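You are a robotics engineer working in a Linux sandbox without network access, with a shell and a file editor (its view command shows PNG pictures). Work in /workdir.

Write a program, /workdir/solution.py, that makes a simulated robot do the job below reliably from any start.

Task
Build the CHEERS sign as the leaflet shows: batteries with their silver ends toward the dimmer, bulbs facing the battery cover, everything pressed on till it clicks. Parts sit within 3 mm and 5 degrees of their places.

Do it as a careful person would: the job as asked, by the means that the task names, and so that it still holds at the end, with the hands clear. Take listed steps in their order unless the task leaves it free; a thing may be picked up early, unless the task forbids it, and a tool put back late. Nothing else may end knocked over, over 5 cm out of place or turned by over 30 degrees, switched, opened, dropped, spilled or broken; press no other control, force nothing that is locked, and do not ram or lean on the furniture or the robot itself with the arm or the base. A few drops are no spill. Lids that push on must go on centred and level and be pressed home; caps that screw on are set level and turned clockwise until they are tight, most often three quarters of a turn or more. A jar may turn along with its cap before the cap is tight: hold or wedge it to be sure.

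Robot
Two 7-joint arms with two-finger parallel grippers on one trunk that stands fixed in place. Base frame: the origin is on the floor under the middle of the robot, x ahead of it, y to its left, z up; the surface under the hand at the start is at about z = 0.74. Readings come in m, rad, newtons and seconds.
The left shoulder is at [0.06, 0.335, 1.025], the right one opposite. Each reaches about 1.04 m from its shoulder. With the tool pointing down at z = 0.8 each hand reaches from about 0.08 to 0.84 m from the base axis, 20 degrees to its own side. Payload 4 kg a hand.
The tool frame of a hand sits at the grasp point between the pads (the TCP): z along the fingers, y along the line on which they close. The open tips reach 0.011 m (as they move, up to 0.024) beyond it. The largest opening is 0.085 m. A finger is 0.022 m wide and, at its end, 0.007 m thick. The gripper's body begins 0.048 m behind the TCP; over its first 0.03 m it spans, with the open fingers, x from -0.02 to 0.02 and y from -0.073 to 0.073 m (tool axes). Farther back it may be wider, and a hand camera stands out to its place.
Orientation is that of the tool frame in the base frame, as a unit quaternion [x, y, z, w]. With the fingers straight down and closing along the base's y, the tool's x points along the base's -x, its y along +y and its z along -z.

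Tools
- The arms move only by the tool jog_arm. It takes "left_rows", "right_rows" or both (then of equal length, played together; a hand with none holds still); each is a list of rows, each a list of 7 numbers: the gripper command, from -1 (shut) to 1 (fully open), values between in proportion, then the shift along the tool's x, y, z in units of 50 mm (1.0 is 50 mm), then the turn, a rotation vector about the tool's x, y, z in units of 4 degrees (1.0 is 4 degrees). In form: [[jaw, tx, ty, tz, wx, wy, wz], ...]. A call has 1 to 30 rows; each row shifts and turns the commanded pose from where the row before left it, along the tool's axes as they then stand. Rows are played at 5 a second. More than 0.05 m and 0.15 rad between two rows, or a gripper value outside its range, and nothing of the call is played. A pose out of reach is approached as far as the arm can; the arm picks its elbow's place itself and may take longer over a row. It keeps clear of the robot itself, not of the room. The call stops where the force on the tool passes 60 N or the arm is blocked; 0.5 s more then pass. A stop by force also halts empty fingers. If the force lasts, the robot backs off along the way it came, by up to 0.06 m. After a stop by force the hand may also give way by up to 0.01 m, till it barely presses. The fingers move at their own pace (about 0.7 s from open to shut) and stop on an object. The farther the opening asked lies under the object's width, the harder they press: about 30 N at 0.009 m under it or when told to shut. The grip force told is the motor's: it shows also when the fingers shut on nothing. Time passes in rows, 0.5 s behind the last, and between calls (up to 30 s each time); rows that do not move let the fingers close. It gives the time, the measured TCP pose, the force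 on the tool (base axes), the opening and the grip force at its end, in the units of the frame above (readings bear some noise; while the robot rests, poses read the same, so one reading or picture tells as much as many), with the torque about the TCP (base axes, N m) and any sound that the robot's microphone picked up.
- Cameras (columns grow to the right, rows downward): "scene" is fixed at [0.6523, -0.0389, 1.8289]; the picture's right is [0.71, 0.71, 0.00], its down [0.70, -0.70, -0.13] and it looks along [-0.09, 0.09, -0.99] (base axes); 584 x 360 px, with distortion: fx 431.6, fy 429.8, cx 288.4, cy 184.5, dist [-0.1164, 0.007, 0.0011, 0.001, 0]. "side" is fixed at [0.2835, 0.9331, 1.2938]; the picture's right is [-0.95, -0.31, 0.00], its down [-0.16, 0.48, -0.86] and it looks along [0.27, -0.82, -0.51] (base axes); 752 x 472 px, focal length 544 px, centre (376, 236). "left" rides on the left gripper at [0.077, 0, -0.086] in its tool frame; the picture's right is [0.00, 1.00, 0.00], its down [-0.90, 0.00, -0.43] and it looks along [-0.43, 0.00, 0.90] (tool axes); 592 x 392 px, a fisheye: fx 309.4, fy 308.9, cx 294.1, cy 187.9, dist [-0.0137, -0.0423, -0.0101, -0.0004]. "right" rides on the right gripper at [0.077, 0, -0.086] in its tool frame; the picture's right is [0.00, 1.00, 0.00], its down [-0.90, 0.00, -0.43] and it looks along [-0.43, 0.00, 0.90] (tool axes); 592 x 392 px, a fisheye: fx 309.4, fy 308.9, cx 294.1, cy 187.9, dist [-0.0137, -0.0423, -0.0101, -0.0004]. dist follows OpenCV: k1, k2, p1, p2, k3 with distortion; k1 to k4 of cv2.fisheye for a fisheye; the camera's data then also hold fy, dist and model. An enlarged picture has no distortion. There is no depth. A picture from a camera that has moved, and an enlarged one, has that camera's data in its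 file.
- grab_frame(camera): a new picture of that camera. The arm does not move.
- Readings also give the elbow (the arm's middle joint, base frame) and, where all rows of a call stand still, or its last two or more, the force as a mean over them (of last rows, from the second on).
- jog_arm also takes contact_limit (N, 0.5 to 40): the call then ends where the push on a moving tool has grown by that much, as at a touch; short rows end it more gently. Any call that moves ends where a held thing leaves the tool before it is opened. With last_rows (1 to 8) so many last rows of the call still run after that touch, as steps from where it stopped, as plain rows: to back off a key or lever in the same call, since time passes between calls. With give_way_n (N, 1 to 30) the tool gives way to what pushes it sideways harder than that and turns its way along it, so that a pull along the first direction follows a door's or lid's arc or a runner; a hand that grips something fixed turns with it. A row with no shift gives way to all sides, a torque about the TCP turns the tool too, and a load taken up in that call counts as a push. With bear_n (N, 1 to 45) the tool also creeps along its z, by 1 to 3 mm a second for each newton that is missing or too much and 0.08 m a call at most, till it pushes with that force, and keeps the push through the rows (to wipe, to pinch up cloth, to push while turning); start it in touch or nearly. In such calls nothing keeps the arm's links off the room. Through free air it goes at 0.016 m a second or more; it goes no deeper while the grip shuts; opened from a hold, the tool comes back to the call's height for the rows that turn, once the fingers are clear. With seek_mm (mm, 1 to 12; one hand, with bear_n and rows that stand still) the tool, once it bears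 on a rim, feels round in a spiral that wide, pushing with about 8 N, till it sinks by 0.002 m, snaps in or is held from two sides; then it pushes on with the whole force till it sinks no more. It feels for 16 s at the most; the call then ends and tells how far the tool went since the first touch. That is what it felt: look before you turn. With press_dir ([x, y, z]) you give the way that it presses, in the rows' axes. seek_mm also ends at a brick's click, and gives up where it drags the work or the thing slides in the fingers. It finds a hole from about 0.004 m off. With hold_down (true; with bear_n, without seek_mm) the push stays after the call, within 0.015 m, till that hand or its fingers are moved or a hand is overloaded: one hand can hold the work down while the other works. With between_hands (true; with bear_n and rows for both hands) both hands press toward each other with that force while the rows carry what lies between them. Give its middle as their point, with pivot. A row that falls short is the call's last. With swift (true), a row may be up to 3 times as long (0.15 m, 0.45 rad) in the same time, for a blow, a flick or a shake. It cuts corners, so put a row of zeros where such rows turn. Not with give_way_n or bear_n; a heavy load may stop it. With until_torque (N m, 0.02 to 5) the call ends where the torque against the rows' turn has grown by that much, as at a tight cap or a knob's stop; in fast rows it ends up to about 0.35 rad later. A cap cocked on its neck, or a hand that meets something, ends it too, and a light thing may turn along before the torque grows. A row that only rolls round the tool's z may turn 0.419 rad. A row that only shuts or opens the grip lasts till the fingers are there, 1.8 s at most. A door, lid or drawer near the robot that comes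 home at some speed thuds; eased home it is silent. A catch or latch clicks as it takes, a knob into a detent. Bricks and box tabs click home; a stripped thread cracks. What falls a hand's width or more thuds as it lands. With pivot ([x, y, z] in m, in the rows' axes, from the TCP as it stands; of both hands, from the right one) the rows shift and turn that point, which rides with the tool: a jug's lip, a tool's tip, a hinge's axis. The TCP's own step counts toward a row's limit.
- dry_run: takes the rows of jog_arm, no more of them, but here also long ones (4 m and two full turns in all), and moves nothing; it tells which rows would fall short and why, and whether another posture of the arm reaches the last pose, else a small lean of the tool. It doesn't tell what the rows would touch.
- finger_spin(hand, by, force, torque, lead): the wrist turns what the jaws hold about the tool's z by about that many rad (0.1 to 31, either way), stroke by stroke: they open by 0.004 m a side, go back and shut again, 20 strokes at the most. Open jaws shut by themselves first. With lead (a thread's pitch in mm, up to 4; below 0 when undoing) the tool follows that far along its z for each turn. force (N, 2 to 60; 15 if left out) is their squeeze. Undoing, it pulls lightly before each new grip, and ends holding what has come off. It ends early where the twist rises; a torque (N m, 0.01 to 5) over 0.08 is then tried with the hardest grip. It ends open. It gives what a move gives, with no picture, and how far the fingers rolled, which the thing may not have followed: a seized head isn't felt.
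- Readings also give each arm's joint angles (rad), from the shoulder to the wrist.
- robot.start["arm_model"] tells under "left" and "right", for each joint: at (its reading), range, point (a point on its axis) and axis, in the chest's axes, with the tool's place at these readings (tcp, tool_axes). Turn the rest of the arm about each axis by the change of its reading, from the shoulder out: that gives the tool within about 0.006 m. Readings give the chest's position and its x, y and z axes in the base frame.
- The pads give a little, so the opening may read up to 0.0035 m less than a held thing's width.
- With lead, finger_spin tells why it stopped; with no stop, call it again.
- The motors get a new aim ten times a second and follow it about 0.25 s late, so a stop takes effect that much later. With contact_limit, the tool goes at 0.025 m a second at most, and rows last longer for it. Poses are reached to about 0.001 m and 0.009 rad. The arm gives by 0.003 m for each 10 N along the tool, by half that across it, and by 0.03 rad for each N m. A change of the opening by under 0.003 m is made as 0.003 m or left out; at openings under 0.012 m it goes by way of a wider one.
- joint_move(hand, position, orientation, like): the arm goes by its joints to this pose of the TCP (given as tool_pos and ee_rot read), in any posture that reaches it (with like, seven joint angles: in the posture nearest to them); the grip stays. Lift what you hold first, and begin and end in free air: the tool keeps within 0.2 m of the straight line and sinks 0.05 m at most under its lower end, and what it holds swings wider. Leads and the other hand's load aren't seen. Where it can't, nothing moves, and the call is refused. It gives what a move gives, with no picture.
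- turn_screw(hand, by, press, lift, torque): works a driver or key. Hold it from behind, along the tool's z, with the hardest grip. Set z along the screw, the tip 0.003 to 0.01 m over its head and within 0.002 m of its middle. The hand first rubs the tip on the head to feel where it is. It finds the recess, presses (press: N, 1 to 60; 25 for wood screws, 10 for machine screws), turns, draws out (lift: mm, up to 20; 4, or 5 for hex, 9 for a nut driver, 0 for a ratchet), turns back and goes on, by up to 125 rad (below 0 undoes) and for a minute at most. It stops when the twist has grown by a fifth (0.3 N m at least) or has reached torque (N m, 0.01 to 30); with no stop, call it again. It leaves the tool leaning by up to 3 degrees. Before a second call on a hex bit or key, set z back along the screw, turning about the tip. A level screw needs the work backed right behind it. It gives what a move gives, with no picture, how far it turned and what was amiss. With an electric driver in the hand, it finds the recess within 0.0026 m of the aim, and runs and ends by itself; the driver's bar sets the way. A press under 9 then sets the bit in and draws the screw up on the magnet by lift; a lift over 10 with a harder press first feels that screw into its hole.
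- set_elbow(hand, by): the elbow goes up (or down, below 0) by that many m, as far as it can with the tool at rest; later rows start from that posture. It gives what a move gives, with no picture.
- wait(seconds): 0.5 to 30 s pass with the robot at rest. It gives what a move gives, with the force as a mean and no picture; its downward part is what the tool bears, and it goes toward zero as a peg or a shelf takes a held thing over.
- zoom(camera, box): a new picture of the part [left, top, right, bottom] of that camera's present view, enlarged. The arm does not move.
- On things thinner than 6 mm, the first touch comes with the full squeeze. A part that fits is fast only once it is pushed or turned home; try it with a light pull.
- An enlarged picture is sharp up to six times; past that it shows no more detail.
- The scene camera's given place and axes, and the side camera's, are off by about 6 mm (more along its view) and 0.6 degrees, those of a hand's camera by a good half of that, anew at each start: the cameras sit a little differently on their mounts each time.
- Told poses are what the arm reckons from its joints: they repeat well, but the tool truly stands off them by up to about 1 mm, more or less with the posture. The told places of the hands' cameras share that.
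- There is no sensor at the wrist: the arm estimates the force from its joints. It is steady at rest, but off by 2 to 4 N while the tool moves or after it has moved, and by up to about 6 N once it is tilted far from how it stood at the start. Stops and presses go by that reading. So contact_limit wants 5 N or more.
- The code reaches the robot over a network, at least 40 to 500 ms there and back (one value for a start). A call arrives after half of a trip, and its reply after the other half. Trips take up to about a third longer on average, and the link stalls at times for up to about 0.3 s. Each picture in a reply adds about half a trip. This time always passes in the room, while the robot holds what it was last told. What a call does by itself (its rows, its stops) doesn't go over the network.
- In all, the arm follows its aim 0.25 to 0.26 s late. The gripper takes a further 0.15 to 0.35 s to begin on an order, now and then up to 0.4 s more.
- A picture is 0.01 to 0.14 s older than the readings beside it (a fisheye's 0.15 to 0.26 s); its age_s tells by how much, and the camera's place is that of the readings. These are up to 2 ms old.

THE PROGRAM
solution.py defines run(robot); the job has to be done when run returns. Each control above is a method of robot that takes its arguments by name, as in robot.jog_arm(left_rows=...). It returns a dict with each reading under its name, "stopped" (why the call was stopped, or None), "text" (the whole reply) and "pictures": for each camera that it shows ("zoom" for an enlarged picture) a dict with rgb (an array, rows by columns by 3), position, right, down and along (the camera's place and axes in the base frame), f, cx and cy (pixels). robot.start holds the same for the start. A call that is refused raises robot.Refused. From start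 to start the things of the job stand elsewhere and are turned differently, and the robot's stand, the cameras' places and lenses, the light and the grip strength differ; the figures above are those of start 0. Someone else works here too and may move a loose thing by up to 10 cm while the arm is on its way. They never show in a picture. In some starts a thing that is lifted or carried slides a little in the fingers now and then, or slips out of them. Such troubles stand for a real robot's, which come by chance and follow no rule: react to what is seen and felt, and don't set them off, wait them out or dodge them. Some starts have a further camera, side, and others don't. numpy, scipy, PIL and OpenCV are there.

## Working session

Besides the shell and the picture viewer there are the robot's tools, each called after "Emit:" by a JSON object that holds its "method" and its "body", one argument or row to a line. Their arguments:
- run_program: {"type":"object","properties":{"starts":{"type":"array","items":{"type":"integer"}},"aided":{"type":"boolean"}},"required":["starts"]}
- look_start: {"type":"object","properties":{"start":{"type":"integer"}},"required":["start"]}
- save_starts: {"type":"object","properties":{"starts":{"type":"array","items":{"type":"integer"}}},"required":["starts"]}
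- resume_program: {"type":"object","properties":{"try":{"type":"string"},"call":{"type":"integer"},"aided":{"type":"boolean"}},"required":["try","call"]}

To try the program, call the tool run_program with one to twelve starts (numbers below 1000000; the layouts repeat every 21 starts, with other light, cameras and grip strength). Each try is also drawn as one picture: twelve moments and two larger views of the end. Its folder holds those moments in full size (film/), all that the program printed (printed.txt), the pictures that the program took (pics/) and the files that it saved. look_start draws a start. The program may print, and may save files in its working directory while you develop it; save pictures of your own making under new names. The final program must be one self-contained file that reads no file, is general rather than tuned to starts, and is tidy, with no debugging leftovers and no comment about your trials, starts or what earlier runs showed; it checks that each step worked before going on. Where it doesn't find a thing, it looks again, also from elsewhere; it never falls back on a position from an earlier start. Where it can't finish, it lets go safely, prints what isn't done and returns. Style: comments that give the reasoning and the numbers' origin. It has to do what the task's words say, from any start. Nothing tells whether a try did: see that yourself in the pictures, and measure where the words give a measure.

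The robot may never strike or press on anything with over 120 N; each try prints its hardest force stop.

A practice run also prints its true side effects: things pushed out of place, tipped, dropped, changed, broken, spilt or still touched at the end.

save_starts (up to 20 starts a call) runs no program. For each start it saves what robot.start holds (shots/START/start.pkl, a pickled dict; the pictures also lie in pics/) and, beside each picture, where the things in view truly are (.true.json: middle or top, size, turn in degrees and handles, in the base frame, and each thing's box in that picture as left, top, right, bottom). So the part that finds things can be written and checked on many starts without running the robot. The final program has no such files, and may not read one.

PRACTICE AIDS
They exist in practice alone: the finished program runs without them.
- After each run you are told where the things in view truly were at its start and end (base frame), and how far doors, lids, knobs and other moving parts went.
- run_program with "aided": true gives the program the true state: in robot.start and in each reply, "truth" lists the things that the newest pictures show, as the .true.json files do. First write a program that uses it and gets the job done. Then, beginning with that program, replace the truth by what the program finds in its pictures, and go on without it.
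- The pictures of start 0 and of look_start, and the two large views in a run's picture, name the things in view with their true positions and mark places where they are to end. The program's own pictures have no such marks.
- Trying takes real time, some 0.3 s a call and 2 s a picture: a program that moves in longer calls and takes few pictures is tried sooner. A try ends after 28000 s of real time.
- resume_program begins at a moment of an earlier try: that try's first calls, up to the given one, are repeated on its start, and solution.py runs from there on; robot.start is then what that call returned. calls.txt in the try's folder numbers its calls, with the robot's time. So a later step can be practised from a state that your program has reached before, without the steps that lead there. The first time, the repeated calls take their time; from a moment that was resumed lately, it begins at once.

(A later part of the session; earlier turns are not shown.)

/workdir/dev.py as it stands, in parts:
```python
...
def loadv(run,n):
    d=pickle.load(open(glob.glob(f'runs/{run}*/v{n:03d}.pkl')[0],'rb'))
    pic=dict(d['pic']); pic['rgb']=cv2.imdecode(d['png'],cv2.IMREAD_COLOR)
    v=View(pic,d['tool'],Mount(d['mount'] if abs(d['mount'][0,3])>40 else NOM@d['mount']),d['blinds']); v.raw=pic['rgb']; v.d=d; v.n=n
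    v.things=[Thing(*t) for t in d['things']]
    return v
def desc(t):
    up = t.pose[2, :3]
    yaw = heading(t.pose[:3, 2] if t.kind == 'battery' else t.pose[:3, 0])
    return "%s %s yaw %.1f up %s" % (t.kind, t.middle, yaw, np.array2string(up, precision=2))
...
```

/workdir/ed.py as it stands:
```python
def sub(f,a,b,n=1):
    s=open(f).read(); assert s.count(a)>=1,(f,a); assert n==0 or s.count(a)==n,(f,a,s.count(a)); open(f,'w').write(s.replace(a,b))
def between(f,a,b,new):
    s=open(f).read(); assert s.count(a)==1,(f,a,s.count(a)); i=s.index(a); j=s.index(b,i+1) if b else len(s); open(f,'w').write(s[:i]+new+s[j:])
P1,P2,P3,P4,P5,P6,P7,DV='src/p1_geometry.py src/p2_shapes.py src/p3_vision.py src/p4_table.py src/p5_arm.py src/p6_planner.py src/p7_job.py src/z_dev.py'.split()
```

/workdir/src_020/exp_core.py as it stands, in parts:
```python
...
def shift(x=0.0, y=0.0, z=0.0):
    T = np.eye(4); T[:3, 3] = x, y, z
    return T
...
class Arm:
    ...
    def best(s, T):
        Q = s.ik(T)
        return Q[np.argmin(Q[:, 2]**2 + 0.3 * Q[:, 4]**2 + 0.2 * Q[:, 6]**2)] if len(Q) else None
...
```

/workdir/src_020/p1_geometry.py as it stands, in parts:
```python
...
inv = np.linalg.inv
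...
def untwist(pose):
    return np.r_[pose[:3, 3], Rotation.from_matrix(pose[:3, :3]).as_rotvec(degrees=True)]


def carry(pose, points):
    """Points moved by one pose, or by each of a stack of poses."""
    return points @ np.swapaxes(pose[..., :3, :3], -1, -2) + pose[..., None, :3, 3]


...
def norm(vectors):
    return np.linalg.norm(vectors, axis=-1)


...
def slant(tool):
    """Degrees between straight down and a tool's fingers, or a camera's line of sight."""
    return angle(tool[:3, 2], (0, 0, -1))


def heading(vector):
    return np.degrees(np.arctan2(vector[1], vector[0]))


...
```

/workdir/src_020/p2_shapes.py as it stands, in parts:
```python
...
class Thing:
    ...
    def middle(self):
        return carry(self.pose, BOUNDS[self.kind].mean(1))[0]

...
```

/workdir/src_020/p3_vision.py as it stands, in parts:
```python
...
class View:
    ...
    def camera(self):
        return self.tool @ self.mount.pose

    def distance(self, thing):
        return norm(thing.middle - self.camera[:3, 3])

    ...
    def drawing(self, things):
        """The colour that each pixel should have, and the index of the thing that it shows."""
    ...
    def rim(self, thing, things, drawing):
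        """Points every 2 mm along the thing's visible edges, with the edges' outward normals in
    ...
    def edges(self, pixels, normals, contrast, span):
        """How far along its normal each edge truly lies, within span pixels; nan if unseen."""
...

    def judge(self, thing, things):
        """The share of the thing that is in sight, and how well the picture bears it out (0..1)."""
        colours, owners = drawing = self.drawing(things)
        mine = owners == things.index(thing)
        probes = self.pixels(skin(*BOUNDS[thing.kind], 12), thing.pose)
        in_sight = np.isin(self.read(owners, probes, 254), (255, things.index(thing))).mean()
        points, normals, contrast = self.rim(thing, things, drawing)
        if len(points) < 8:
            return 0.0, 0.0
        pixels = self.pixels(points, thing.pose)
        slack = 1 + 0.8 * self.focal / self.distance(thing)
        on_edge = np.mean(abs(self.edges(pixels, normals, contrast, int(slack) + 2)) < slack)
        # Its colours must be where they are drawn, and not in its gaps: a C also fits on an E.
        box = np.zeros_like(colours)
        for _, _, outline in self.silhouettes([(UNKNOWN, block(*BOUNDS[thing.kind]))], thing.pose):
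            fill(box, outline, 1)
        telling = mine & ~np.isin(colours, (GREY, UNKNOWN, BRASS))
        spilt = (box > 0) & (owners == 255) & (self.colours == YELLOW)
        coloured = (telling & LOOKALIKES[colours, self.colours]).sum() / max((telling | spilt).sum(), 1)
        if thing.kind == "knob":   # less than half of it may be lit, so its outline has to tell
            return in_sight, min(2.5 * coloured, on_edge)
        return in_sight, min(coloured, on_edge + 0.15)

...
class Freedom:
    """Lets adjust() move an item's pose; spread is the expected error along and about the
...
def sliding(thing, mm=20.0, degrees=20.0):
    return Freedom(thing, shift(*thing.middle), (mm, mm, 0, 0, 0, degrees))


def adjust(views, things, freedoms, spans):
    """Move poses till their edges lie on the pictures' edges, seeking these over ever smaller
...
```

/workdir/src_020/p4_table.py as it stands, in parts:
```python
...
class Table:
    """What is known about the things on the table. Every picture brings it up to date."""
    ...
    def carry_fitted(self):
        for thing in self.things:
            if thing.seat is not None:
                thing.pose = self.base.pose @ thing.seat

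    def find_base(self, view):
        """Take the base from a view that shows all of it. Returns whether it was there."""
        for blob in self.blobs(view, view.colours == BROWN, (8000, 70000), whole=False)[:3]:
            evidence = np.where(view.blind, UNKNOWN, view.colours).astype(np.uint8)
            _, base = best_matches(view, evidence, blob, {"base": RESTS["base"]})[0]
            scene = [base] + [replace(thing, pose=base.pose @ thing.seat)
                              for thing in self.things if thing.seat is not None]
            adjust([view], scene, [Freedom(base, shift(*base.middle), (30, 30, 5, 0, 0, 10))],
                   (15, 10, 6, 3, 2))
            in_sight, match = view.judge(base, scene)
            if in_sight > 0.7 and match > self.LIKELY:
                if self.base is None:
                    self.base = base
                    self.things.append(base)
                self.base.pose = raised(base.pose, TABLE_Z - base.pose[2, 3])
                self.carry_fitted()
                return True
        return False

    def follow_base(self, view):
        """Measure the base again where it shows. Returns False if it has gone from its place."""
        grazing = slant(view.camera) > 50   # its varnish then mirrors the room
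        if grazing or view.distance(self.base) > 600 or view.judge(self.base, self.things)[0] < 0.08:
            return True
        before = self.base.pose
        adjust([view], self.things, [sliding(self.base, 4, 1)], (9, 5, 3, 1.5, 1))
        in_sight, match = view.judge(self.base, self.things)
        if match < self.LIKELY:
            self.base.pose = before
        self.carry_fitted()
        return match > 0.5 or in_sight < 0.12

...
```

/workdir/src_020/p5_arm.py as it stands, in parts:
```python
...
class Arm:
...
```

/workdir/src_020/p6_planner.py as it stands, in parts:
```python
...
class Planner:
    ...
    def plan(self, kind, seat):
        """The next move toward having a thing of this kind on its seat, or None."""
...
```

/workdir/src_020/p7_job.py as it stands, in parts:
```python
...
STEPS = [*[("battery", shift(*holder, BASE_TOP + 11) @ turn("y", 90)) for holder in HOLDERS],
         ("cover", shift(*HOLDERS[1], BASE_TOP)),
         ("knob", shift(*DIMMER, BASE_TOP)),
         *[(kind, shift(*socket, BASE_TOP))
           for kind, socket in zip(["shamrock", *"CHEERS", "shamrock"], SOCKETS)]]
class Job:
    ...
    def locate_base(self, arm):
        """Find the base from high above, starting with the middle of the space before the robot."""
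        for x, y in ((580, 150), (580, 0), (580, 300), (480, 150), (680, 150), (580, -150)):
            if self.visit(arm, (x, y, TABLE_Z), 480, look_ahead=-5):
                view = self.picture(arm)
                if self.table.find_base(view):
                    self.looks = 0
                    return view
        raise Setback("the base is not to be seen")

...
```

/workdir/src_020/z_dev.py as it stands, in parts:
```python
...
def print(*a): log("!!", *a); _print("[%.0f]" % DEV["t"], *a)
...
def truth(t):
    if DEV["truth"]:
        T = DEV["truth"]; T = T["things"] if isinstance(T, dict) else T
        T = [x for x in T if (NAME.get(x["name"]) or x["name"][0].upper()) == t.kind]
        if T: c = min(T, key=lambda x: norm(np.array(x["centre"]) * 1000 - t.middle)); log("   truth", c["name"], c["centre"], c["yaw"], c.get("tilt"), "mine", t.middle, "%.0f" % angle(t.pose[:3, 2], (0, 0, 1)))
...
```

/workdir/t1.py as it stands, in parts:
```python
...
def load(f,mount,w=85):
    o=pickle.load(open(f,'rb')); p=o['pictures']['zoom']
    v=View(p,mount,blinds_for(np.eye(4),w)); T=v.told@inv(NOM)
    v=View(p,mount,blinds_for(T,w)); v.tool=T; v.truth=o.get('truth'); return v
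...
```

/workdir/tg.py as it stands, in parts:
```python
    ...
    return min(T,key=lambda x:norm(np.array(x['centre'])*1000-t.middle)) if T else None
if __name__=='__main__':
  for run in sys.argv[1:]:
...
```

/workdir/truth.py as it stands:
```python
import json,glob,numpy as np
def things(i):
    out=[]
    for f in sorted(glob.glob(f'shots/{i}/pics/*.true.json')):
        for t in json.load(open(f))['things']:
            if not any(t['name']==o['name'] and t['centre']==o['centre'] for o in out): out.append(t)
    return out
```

View /workdir/runs/020_start38/film.png

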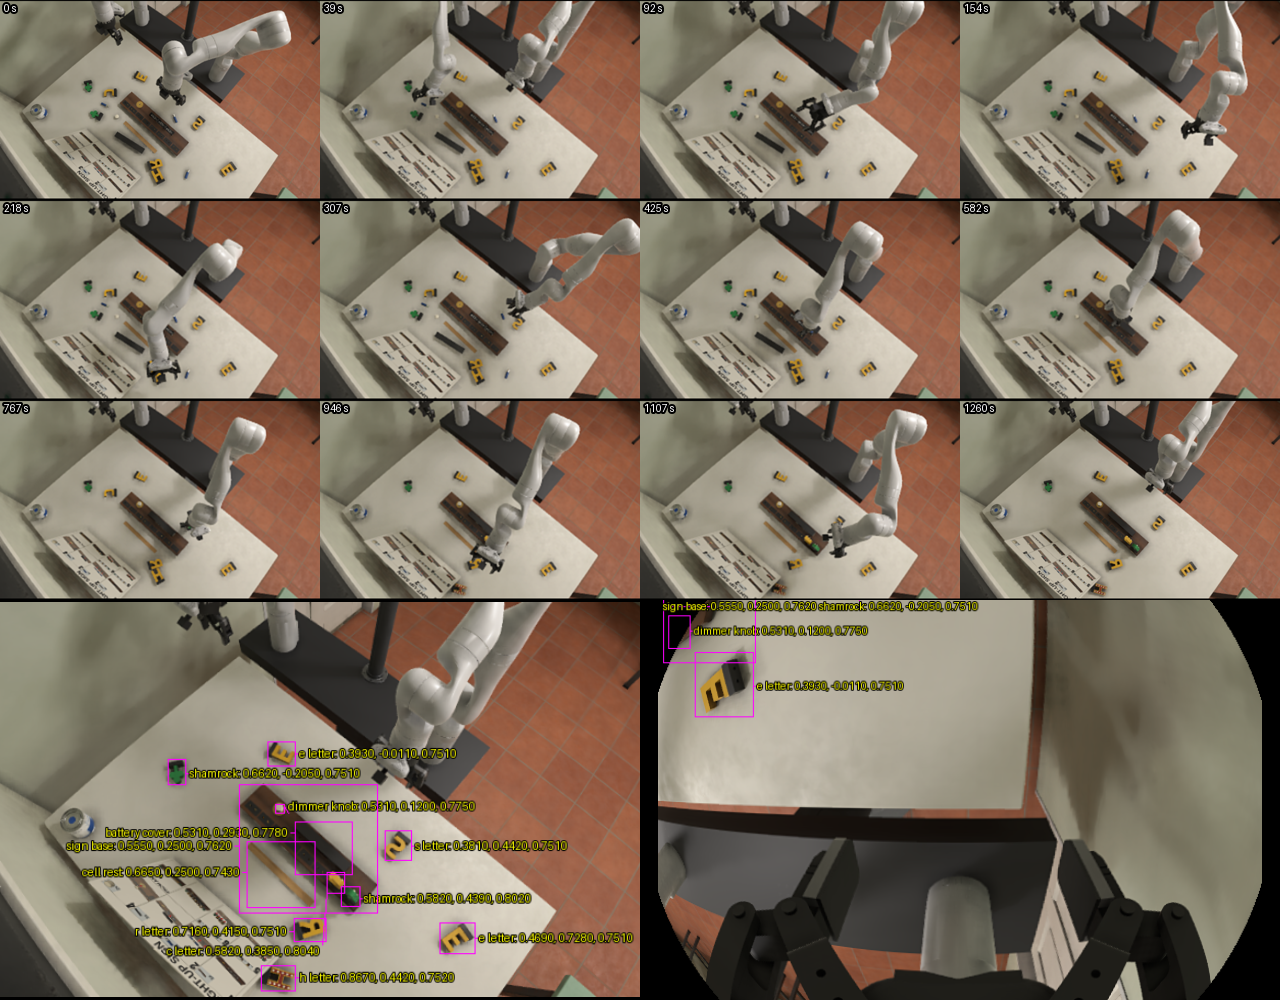

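```bash
cd /workdir && export OMP_NUM_THREADS=1; python lg.py 020_start38 0 240 all | cut -c1-140 | head -70; cat sv2.py; cat tp.py
```

```text
== runs/020_start38
[ 45.8] calibrated right [ 1.3 -0.87 -5.81 -0.21 -0.08 0.24] base [556.6 249.1 762.5] yaw -90.3 std
[ 79.6] calibrated left [-1.22 0.65 -4.13 0.15 -0.05 0.24] base [555.7 266. 762.5] yaw -90.1 std
[ 96.0] leaflet [837.9 200. 740. ] -85.48688424621345
[ 106.7] v11 + new R [718.1 414.8 750.6] yaw -119.8 down 0.99 0.90
[ 106.7] v11 + new H [754.3 470.2 750.6] yaw -20.8 down 0.93 0.89
[ 106.7] v11 + new rest [665.8 250. 743. ] yaw 89.7 std 1.00 0.84
[ 106.7] v11 + new cover [730.9 232.8 751.5] yaw 102.8 std 1.00 0.88
[ 106.7] v11 + new knob [672.4 70.8 748.6] yaw -9.2 std 1.00 1.00
[ 114.0] v12 base True [ 0. -0. 0. 0. 0. -0.] 0.09 0.15
[ 114.0] v12 + new battery [639.4 577.2 747. ] yaw -158.5  1.00 0.96
[ 117.9] v13 base True [ 0. -0. 0. 0. 0. -0.] 0.31 0.56
[ 117.9] v13 + new E [471.1 728.3 750.6] yaw 75.2 down 1.00 0.89
[ 123.3] v14 + new battery [451.3 325.9 747. ] yaw -116.8  1.00 0.93
[ 129.8] v15 + new E [392.8 -11.2 750.6] yaw -163.3 down 1.00 0.89
[ 129.8] v15 + new C [597.7 -70.2 750.6] yaw 46.9 down 1.00 0.93
[ 129.8] v15 + new shamrock [ 661.7 -207.7 750.7] yaw 144.4 down 0.97 0.97
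[ 129.8] v15 + new battery [673.3 -40.4 747. ] yaw 107.2  1.00 0.95
[ 137.5] v16 base True [-2.6 0.4 0. 0. 0. -0.2] 0.20 0.71
[ 137.5] v16 + new shamrock [751.8 -31.2 750.7] yaw 19.4 down 1.00 0.95
[ 137.5] SEARCH S 2
[ 146.7] v17 base True [ 2. -2.5 0. 0. 0. 0.2] 0.50 0.72
[ 150.9] v18 base True [ 0. 0. 0. 0. 0. -0.] 0.08 0.45
[ 154.7] v19 base True [ 0. 0. 0. 0. 0. -0.] 0.31 0.54
[ 159.0] v20 base True [2.7 1.8 0. 0. 0. 0.1] 1.00 0.76
[ 159.0] v20 * moved rest [668.7 248.3 743. ] yaw 89.8 std [ 3.6 -1.4 0. ]
[ 171.6] v22 base True [-4. -0.1 0. 0. 0. -0.2] 0.20 0.71
[ 171.6] EXAMINE S [532.3 108.2 766. ] from v23
[ 235.6] v29 + new S [381.5 441.1 750.6] yaw 90.5 down 1.00 0.92
[ 235.6] search -> True
[ 235.6] TAKE left battery [452.1 325.6 747. ] yaw -116.8  pinch 0 slant 0 lean 0 open 28
# python sv2.py run:n run:n ...  -> overlay and colour classes side by side
from dev import *
ims=[]
for a in sys.argv[1:]:
    run,n=a.split(':'); v=loadv(run,int(n)); th=v.things
    if v.d['held']: i,g,m=v.d['held']; th[i].pose=v.d['tool']@g
    im=overlay(v,th,1); cv2.putText(im,a,(5,25),0,.7,(0,255,255),2); ims+=[im,PAL[v.colours]]
grid(ims,4,'v/a.png',450)
from dev import *
class R: pass
r=R(); r.start=pickle.load(open('shots/11/start.pkl','rb'))
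arms=[Arm(r,'left'),Arm(r,'right')]; tb=Table(k for k,_ in STEPS)
for k,p,s,m,a in pickle.load(open('/tmp/tr.pkl','rb')): tb.things.append(Thing(k,p,s,m,askew=a))
tb.base=next(t for t in tb.things if t.kind=='base')
pl=Planner(arms,tb)
for a in arms: a.joints=pl.PARKED
kind,seat=STEPS[int(sys.argv[1])]
for n in range(5):
    t0=time.time(); m=pl.plan(kind,tb.base.pose@seat)
    if not m: print('none',time.time()-t0); break
    g=m.grasp; print(desc(g.thing),g.arm.side,g.pinch,g.opening,'slant %.0f'%slant(g.tool),'->',desc(Thing(g.thing.kind,m.target)),m.final,'%.1f'%(time.time()-t0))
    g.thing.pose=m.target; g.thing.askew=False
    if m.final: break
```

```bash
cd /workdir && export OMP_NUM_THREADS=1; python - <<'E'
from dev import *
for n in list(range(1,52)):
    try: v=loadv('020_start38',n)
    except Exception as e: print(n,e); continue
    b=[t for t in v.things if t.kind=='base']
    if b: print(n,v.d['side'],b[0].pose[:2,3],'%.2f'%heading(b[0].pose[:3,0]),'cam',v.camera[:3,3].round(),'slant %.0f'%slant(v.camera), np.round(v.judge(b[0],v.things),2))
E
```

```text
2 right [557.05 250.94] -90.16 cam [632.  74. 953.] slant 25 [0.51 0.63]
3 right [557.05 250.94] -90.16 cam [517.  85. 965.] slant 15 [0.67 0.52]
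4 right [557.05 250.94] -90.16 cam [516. 199. 953.] slant 25 [0.51 0.44]
5 left [556.59 249.15] -90.32 cam [ 539.  163. 1217.] slant 5 [0.81 0.44]
6 left [553.5  264.97] -90.01 cam [575. 246. 953.] slant 25 [0.61 0.69]
7 left [553.5  264.97] -90.01 cam [534. 329. 972.] slant 5 [0.55 0.65]
8 left [553.5  264.97] -90.01 cam [577. 414. 953.] slant 25 [0.63 0.23]
9 left [555.69 265.98] -90.15 cam [ 528.  340. 1117.] slant 35 [0.33 0.92]
10 left [555.69 265.98] -90.15 cam [ 513.  407. 1118.] slant 35 [0.33 0.89]
11 left [555.69 265.98] -90.15 cam [ 625.  274. 1160.] slant 10 [0.51 0.72]
12 left [555.6  266.43] -90.25 cam [ 630.  579. 1160.] slant 10 [0.09 0.15]
13 left [555.6  266.43] -90.25 cam [ 453.  627. 1165.] slant 5 [0.31 0.56]
14 left [555.6  266.43] -90.25 cam [ 460.  261. 1165.] slant 5 [1.   0.76]
15 right [555.63 265.79] -90.22 cam [ 457.  -54. 1167.] slant 5 [0.47 0.53]
16 right [556.99 267.42] -90.19 cam [ 631. -102. 1162.] slant 10 [0.21 0.67]
17 left [557.38 269.98] -90.37 cam [ 627.  277. 1160.] slant 10 [0.5  0.34]
18 left [554.83 267.96] -90.22 cam [ 632.  583. 1160.] slant 10 [0.08 0.45]
19 left [554.83 267.96] -90.22 cam [ 454.  632. 1166.] slant 5 [0.31 0.54]
20 left [554.83 267.96] -90.22 cam [ 462.  266. 1165.] slant 5 [1.   0.39]
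21 right [556.64 265.21] -90.12 cam [ 458.  -49. 1167.] slant 5 [0.48 0.75]
22 right [557.6  266.65] -90.20 cam [ 633.  -98. 1163.] slant 10 [0.2  0.68]
23 left [557.5  270.69] -90.37 cam [526.  22. 983.] slant 22 [0.53 0.73]
24 left [556.42 268.51] -90.28 cam [593. 171. 983.] slant 22 [0.52 0.74]
25 left [556.45 267.87] -90.20 cam [503. 122. 998.] slant 8 [0.45 0.74]
26 left [556.26 267.55] -90.23 cam [ 746.  653. 1082.] slant 10 [0. 0.]
27 left [556.26 267.55] -90.23 cam [ 553.  738. 1085.] slant 5 [0. 0.]
28 left [556.26 267.55] -90.23 cam [ 357.  736. 1084.] slant 5 [0. 0.]
29 left [556.26 267.55] -90.23 cam [ 368.  518. 1085.] slant 5 [0.14 0.66]
30 left [555.88 266.17] -90.45 cam [485. 397. 921.] slant 25 [0.22 0.64]
31 left [556.34 263.14] -90.10 cam [531. 442. 950.] slant 25 [0.38 0.82]
32 left [555.62 265.71] -90.13 cam [531. 444. 908.] slant 25 [0.29 0.85]
33 left [555.72 266.81] -90.05 cam [531. 445. 908.] slant 25 [0.29 0.84]
34 left [555.51 266.82] -90.16 cam [530. 446. 908.] slant 25 [0.29 0.85]
35 left [555.46 266.87] -90.17 cam [442. 414. 920.] slant 25 [0.08 0.15]
36 left [557.61 266.87] -90.05 cam [406. 349. 971.] slant 0 [0.26 0.86]
37 left [556.95 266.19] -90.46 cam [370. 276. 921.] slant 26 [0.08 0.99]
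38 left [556.95 266.19] -90.46 cam [534. 289. 951.] slant 25 [0.36 0.36]
39 left [555.5  264.23] -90.17 cam [534. 287. 909.] slant 25 [0.29 0.89]
40 left [555.37 260.67] -90.29 cam [533. 283. 909.] slant 26 [0.29 0.93]
41 left [555.49 259.61] -90.19 cam [532. 282. 909.] slant 25 [0.29 0.92]
42 left [555.49 259.96] -90.21 cam [367. 311. 920.] slant 26 [0.1  0.45]
43 left [555.49 259.96] -90.21 cam [406. 382. 971.] slant 0 [0.27 0.31]
44 left [556.39 260.36] -90.58 cam [365. 313. 921.] slant 25 [0.06 0.69]
45 left [556.39 260.36] -90.58 cam [533. 284. 951.] slant 25 [0.36 0.67]
46 left [555.87 259.47] -90.15 cam [533. 283. 909.] slant 25 [0.29 0.9 ]
47 left [555.67 258.38] -90.21 cam [533. 281. 909.] slant 25 [0.29 0.9 ]
48 left [555.48 256.96] -90.25 cam [534. 280. 908.] slant 25 [0.29 0.91]
49 left [555.34 248.83] -90.21 cam [531. 274. 931.] slant 25 [0.38 0.97]
50 left [555.55 249.08] -90.18 cam [711. 606. 921.] slant 25 [0.01 0.97]
51 left [555.55 249.08] -90.18 cam [531. 370. 951.] slant 25 [0.37 0.97]
```

```bash
cd /workdir && export OMP_NUM_THREADS=1; python sv2.py 020_start38:1 020_start38:5 020_start38:6 020_start38:8 020_start38:14 020_start38:33 020_start38:47 020_start38:49 2>&1 | tail -3
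```

```text
(no output)
```

View /workdir/v/a.png

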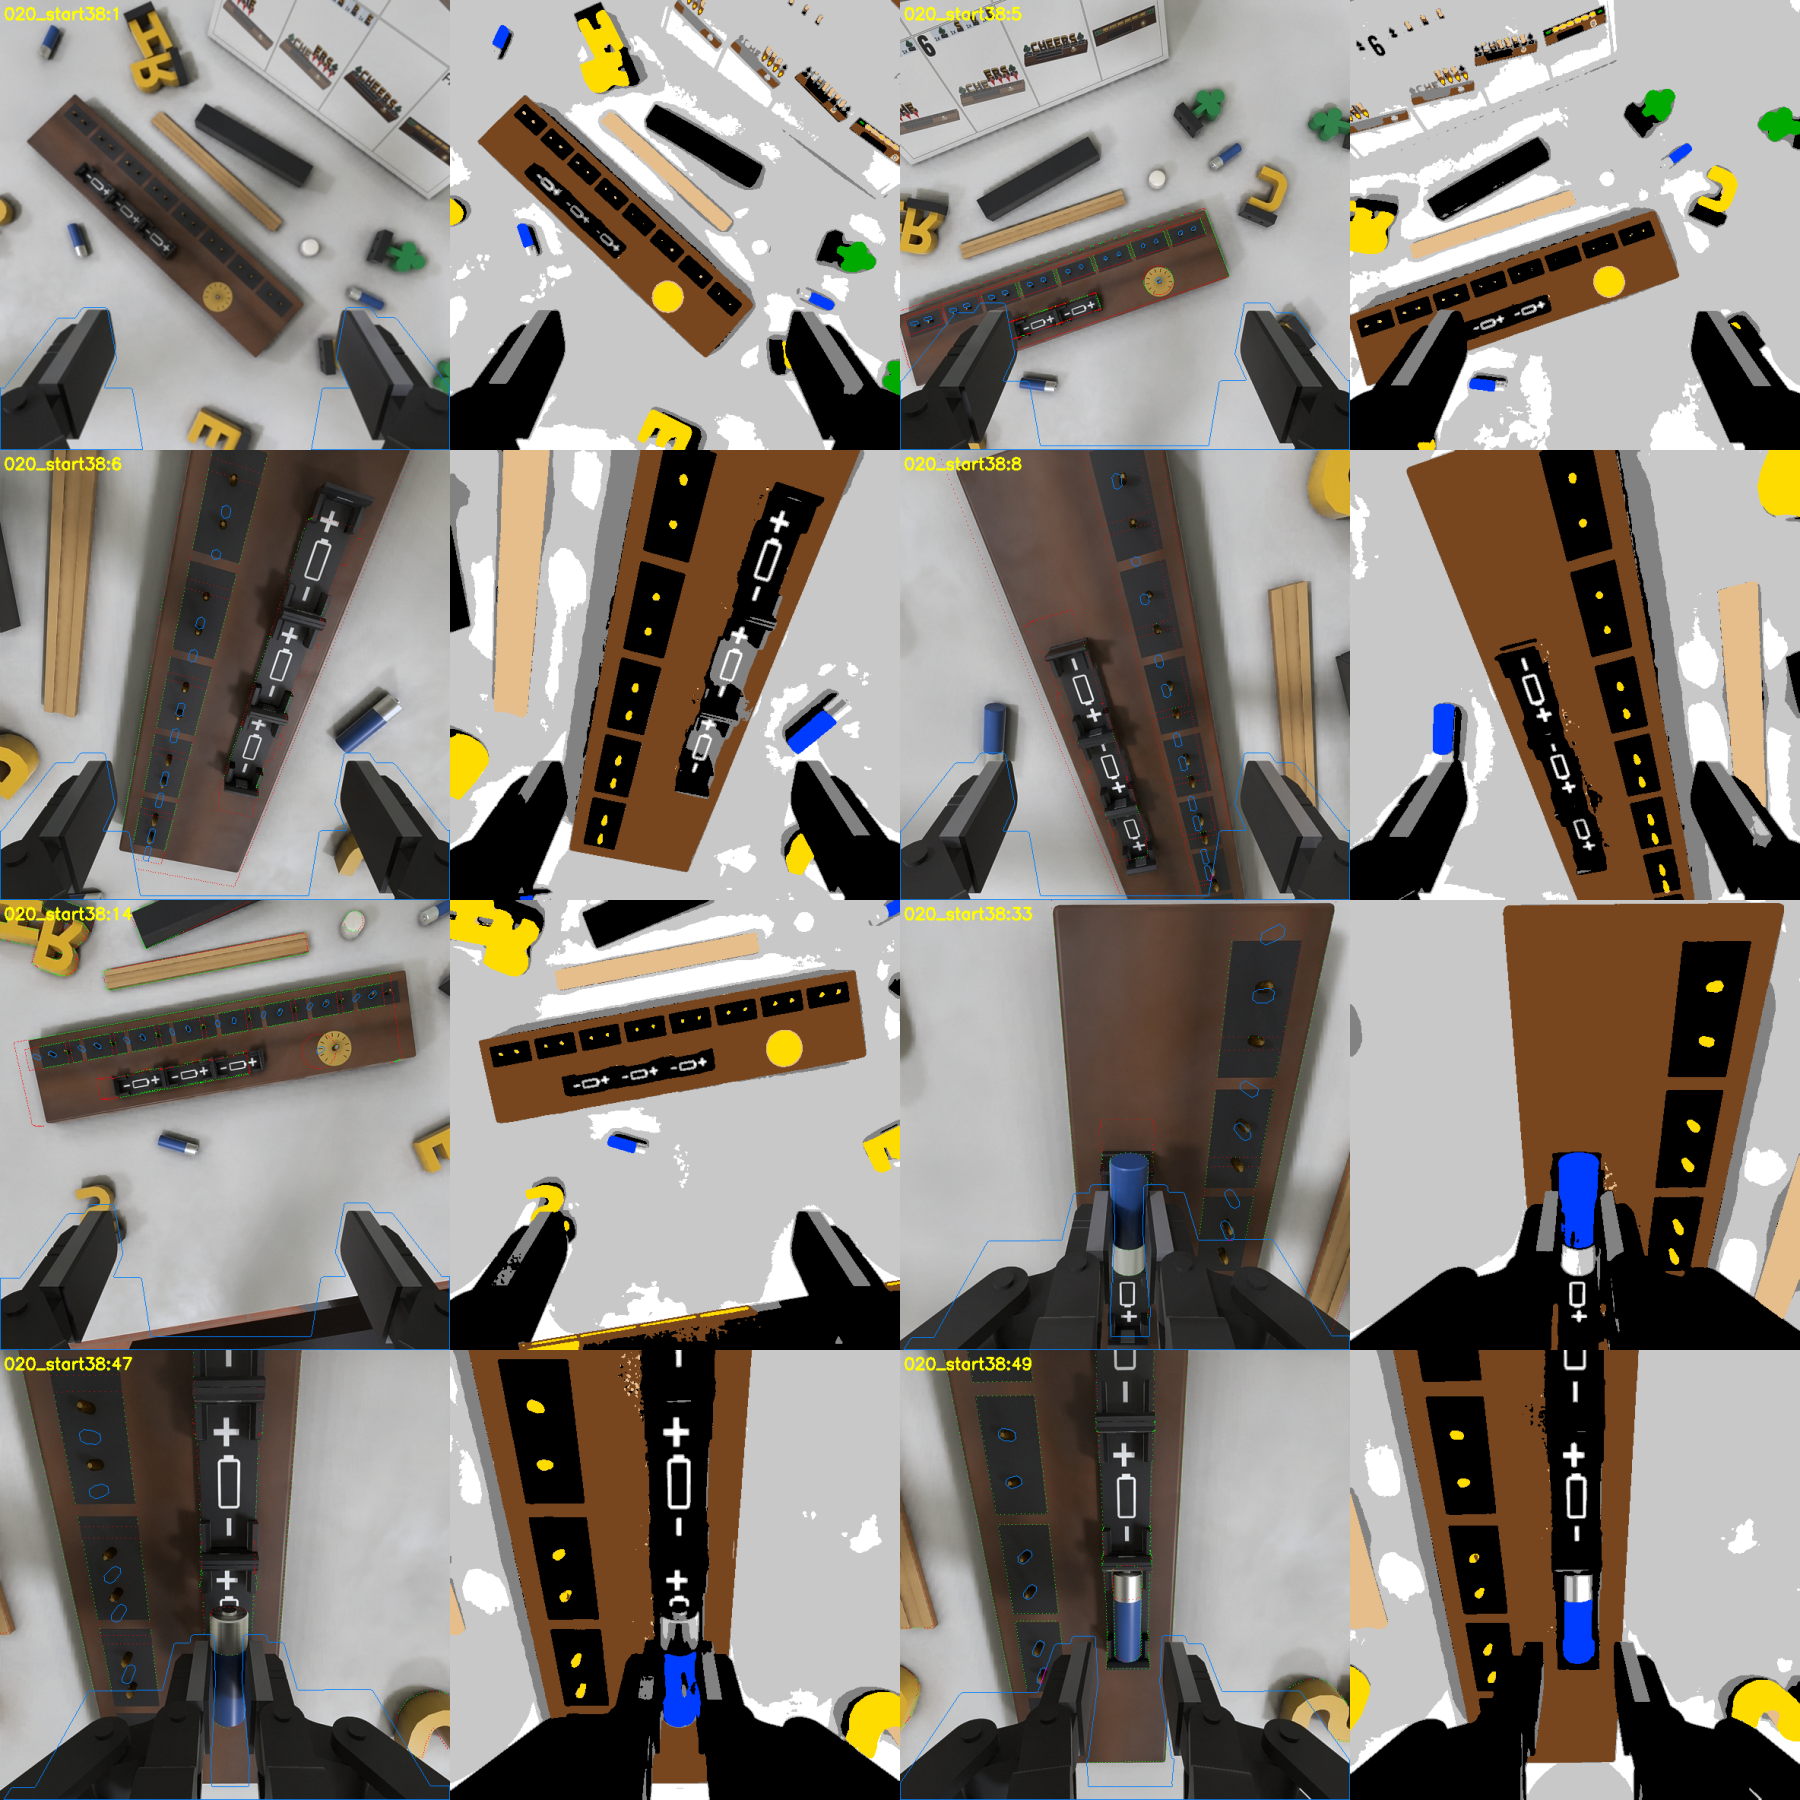

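```bash
cd /workdir && export OMP_NUM_THREADS=1; cat > t18.py <<'E'
from dev import *
def scan(view, base, things, reach):
    points, normals, contrast = view.rim(base, things, view.drawing(things))
    if not len(points): return None
    pixels = view.pixels(points, base.pose)
    step = view.pixels(points + (1, 0, 0), base.pose) - pixels
    gain = abs((step * normals).sum(1))
    across = gain > 0.7 * norm(step)
    if across.sum()<10: return None
    points, normals, contrast, gain = points[across], normals[across], contrast[across], gain[across]
    shifts=np.arange(-reach,reach+1,2)
    met=[np.sum(abs(view.edges(view.pixels(points+(dx,0,0),base.pose),normals,contrast,max(2,int(1.5*np.median(gain))+1)))<1.5*gain) for dx in shifts]
    return shifts,np.array(met),len(points)
if __name__=='__main__':
  rows=[]
  for run in sys.argv[1:]:
    fs=sorted(glob.glob(f'runs/{run}*/v*.pkl'))
    last=loadv(run,len(fs)); true=next(t for t in last.things if t.kind=='base').pose
    for n in range(9,len(fs),2):
        v=loadv(run,n); th=v.things; b=next(t for t in th if t.kind=='base')
        if v.d['held']: i,g,m=v.d['held']; th[i].pose=v.d['tool']@g
        tb=Table([]); tb.things=th; tb.base=b; 
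        if slant(v.camera)>50 or v.distance(b)>600 or v.judge(b,th)[0]<0.08: continue
        for off in (0,13,-9):
            b.pose=true@shift(off); tb.carry_fitted(); t0=time.time()
            adjust([v], th, [sliding(b, 4, 1)], (9, 5, 3, 1.5, 1)); tb.carry_fitted(); e=untwist(inv(true)@b.pose)[0]; t1=time.time()
            r=scan(v,b,th,26)
            if r is None: continue
            s,m,N=r; k=np.argmax(m); rows.append((run,n,off,e,s[k],m[k],m[13],N,t1-t0,time.time()-t1))
  pickle.dump(rows,open('/tmp/t18_%s.pkl'%sys.argv[1],'wb'))
E
(python t18.py 020_start38 020_start22 020_start36 020_start39 020_start45 &  python t18.py 020_start37 020_start40 020_start42 020_start44 020_start46; wait) ; python - <<'E'
import pickle,glob,numpy as np
R=sum((pickle.load(open(f,'rb')) for f in glob.glob('/tmp/t18_*.pkl')),[])
A=np.array([r[2:] for r in R]); off,e,s,mb,m0,N,ta,ts=A.T
print(len(A),'time',ta.mean(),ts.mean(),'wrong after adjust',(abs(e)>4).sum())
for th in (0.1,0.15,0.2,0.3):
  for mn in (8,15):
    act=(mb-m0>np.maximum(th*N,mn))&(abs(s)>2)
    e2=e+act*s
    print(th,mn,'spoilt',((abs(e)<4)&(abs(e2)>5)).sum(),'fixed',((abs(e)>4)&(abs(e2)<4)).sum(),'left',((abs(e)>4)&(abs(e2)>4)).sum())
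act=(mb-m0>np.maximum(.15*N,8))&(abs(s)>2); e2=e+act*s
for r,x,y in zip(R,e,e2):
    if abs(y)>5 and abs(x)<4: print(r)
E
```

```text
825 time 0.06349982146060829 0.015010601679484049 wrong after adjust 363
0.1 8 spoilt 4 fixed 334 left 29
0.1 15 spoilt 2 fixed 315 left 48
0.15 8 spoilt 4 fixed 334 left 29
0.15 15 spoilt 2 fixed 315 left 48
0.2 8 spoilt 4 fixed 334 left 29
0.2 15 spoilt 2 fixed 315 left 48
0.3 8 spoilt 4 fixed 333 left 30
0.3 15 spoilt 2 fixed 315 left 48
('020_start36', 79, 0, np.float64(-0.9406410006122883), np.int64(-8), np.int64(21), np.int64(12), 24, 0.08075904846191406, 0.013811349868774414)
('020_start39', 73, -9, np.float64(-3.1567025720061324), np.int64(10), np.int64(12), np.int64(2), 12, 0.07716536521911621, 0.013345003128051758)
('020_start45', 39, 0, np.float64(-0.789163910028094), np.int64(-8), np.int64(44), np.int64(19), 67, 0.04943490028381348, 0.014980792999267578)
('020_start42', 101, 0, np.float64(-0.9541864893012928), np.int64(-8), np.int64(35), np.int64(11), 48, 0.08026719093322754, 0.013370752334594727)
```

```bash
cd /workdir && export OMP_NUM_THREADS=1; python - <<'E'
from ed import *
sub(P3,'''    def judge(self, thing, things):
''','''    def lengthwise_error(self, base, things, reach):
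        """Most of the base's edges fit just as well when it is shifted along its length, so adjust()
        may overlook that. This is the shift, up to reach, that clearly suits the other edges best."""
        points, normals, contrast = self.rim(base, things, self.drawing(things))
        step = self.pixels(points + (1, 0, 0), base.pose) - self.pixels(points, base.pose)
        gain = abs((step * normals).sum(1))   # pixels for each mm
        cross = gain > 0.7 * norm(step)
        if not cross.any():
            return 0
        shifts, slack = np.arange(-reach, reach + 1, 2), 1.5 * gain[cross]
        met = np.array([np.sum(abs(self.edges(self.pixels(points[cross] + (dx, 0, 0), base.pose), normals[cross],
                                              contrast[cross], int(np.median(slack)) + 2)) < slack)
                        for dx in shifts])
        return shifts[np.argmax(met)] if met.max() > 1.5 * met[abs(shifts) < 5].max() + 15 else 0

    def judge(self, thing, things):
''')
sub(P4,'''            adjust([view], scene, [Freedom(base, shift(*base.middle), (30, 30, 5, 0, 0, 10))],
                   (15, 10, 6, 3, 2))
''','''            for spans in ((15, 10, 6), (5, 3, 2)):
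                base.pose = base.pose @ shift(view.lengthwise_error(base, [base], 70))
                adjust([view], scene, [Freedom(base, shift(*base.middle), (30, 30, 5, 0, 0, 10))], spans)
''')
sub(P4,'''        before = self.base.pose
        adjust([view], self.things, [sliding(self.base, 4, 1)], (9, 5, 3, 1.5, 1))
''','''        before = self.base.pose
        self.base.pose = before @ shift(view.lengthwise_error(self.base, self.things, 26))   # half a socket
        self.carry_fitted()
        adjust([view], self.things, [sliding(self.base, 4, 1)], (9, 5, 3, 1.5, 1))
''')
sub(P7,'''        """Find the base from high above, starting with the middle of the space before the robot."""
        for x, y in ((580, 150), (580, 0), (580, 300), (480, 150), (680, 150), (580, -150)):
''','''        """Find the base from high above: where it last was, or about the space before the robot."""
        known = [self.table.base.middle[:2]] if self.table.base else []
        for x, y in known + [(580, 150), (580, 0), (580, 300), (480, 150), (680, 150), (580, -150)]:
''')
E
cat > t18.py <<'E'
from dev import *
rows=[]
for run in sys.argv[1:]:
    fs=sorted(glob.glob(f'runs/{run}*/v*.pkl'))
    last=loadv(run,len(fs)); true=next(t for t in last.things if t.kind=='base').pose
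    for n in (1,5):
        v=loadv(run,n); tb=Table([]); ok=tb.find_base(v); print(run,n,ok,ok and untwist(inv(true)@tb.base.pose)[[0,1,5]])
    for n in range(9,len(fs),2):
        v=loadv(run,n); th=v.things; b=next(t for t in th if t.kind=='base')
        if v.d['held']: i,g,m=v.d['held']; th[i].pose=v.d['tool']@g
        tb=Table([]); tb.things=th; tb.base=b; 
        if slant(v.camera)>50 or v.distance(b)>600 or v.judge(b,th)[0]<0.08: continue
        for off in (0,13,-9,-20):
            b.pose=true@shift(off,1.5); tb.carry_fitted(); ok=tb.follow_base(v)
            rows.append((run,n,off,untwist(inv(true)@b.pose)[0],ok,v.judge(b,th)[0],bool(v.d['held'])))
pickle.dump(rows,open('/tmp/t18_%s.pkl'%sys.argv[1],'wb'))
E
rm /tmp/t18_*; (python t18.py 020_start38 020_start22 020_start36 020_start39 020_start45 020_start23 &  python t18.py 020_start37 020_start40 020_start42 020_start44 020_start46 020_start43; wait) ; python - <<'E'
import pickle,glob,numpy as np
R=sum((pickle.load(open(f,'rb')) for f in glob.glob('/tmp/t18_*.pkl')),[])
A=np.array([r[2:] for r in R],float); off,e,ok,s,held=A.T
for o in (0,13,-9,-20): m=off==o; print(o,m.sum(),'wrong',(abs(e[m])>4.5).sum(),'wrong big view',(abs(e[m&(s>.2)])>4.5).sum(),'of',(m&(s>.2)).sum(),'not ok',(ok[m]==0).sum())
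for r in R:
    if r[2]==0 and abs(r[3])>4.5: print(r)
E
```

```text
020_start37 1 True [-0.99  4.68 -0.94]
020_start37 5 True [ 0.55  3.68 -0.55]
020_start40 1 True [0.55 5.1  0.07]
020_start40 5 True [6.76 0.06 0.06]
020_start42 1 True [ 1.14 -4.13  0.14]
020_start42 5 True [ 4.25  6.13 -0.24]
020_start44 1 True [-2.72 -1.17  0.2 ]
020_start44 5 True [-2.2  -0.86  0.05]
020_start46 1 True [ 3.19 -0.65  0.27]
020_start46 5 True [-1.08  2.87 -0.66]
020_start43 1 True [ 1.35 -3.14 -0.1 ]
020_start43 5 True [ 0.14 -2.08 -0.22]
020_start38 1 True [-1.65  0.08  0.11]
020_start38 5 True [ 0.69 -3.52  0.25]
020_start22 1 True [-2.06  0.88 -0.32]
020_start22 5 True [ 2.2   3.25 -0.13]
020_start36 1 True [ 0.68 -4.36  0.15]
020_start36 5 True [ 0.86 -0.8   0.26]
020_start39 1 True [-5.92  1.87 -0.28]
020_start39 5 True [2.99 2.13 0.04]
020_start45 1 True [ 0.51  2.94 -0.1 ]
020_start45 5 True [ 5.12  6.07 -0.23]
020_start23 1 True [-2.33  3.29 -0.04]
020_start23 5 True [-4.66  3.93 -0.5 ]
0 356 wrong 0 wrong big view 0 of 248 not ok 0
13 356 wrong 57 wrong big view 9 of 247 not ok 2
-9 356 wrong 51 wrong big view 2 of 248 not ok 5
-20 356 wrong 74 wrong big view 10 of 250 not ok 4
```

```bash
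cd /workdir && export OMP_NUM_THREADS=1; python sv2.py 020_start38:85 020_start38:86; cat > t19.py <<'E'
from dev import *
import truth
class R: pass
r=R(); r.start=pickle.load(open('shots/11/start.pkl','rb'))
arms=[Arm(r,'left'),Arm(r,'right')]; tb=Table(k for k,_ in STEPS)
v=loadv('020_start38',86); tb.things=v.things
tb.base=next(t for t in tb.things if t.kind=='base')
pl=Planner(arms,tb)
for a in arms: a.joints=pl.PARKED
H=next(t for t in tb.things if t.kind=='H'); L=next(t for t in tb.things if t.kind=='leaflet')
print(desc(H),L.pose[:3,3],heading(L.pose[:3,0]),[ (t['centre'],t['yaw'],t['size']) for t in truth.things(17) if t['name']=='leaflet'])
print('H in leaflet frame',carry(inv(L.pose),H.middle))
kind,seat=STEPS[7]
print(pl.plan(kind,tb.base.pose@seat))
tb.things.remove(L); m=pl.plan(kind,tb.base.pose@seat); print(m and (m.grasp.pinch,slant(m.grasp.tool),m.grasp.tool[:3,2]))
E
python t19.py
```

```text
H [868.13 441.54 750.64] yaw 28.5 up [ 0.   -1.   -0.03] [837.89 200.03 740.  ] -85.48688424621345 []
H in leaflet frame [[-238.39   49.15   10.64]]
None
(Pinch(middle=(-14, 0, 38.0), axis=2, width=76, depths=(7, 4, 1), cost=2.5, fitting=0, leeway=7), np.float64(24.078273451294415), array([ 0.37,  0.17, -0.91]))
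```

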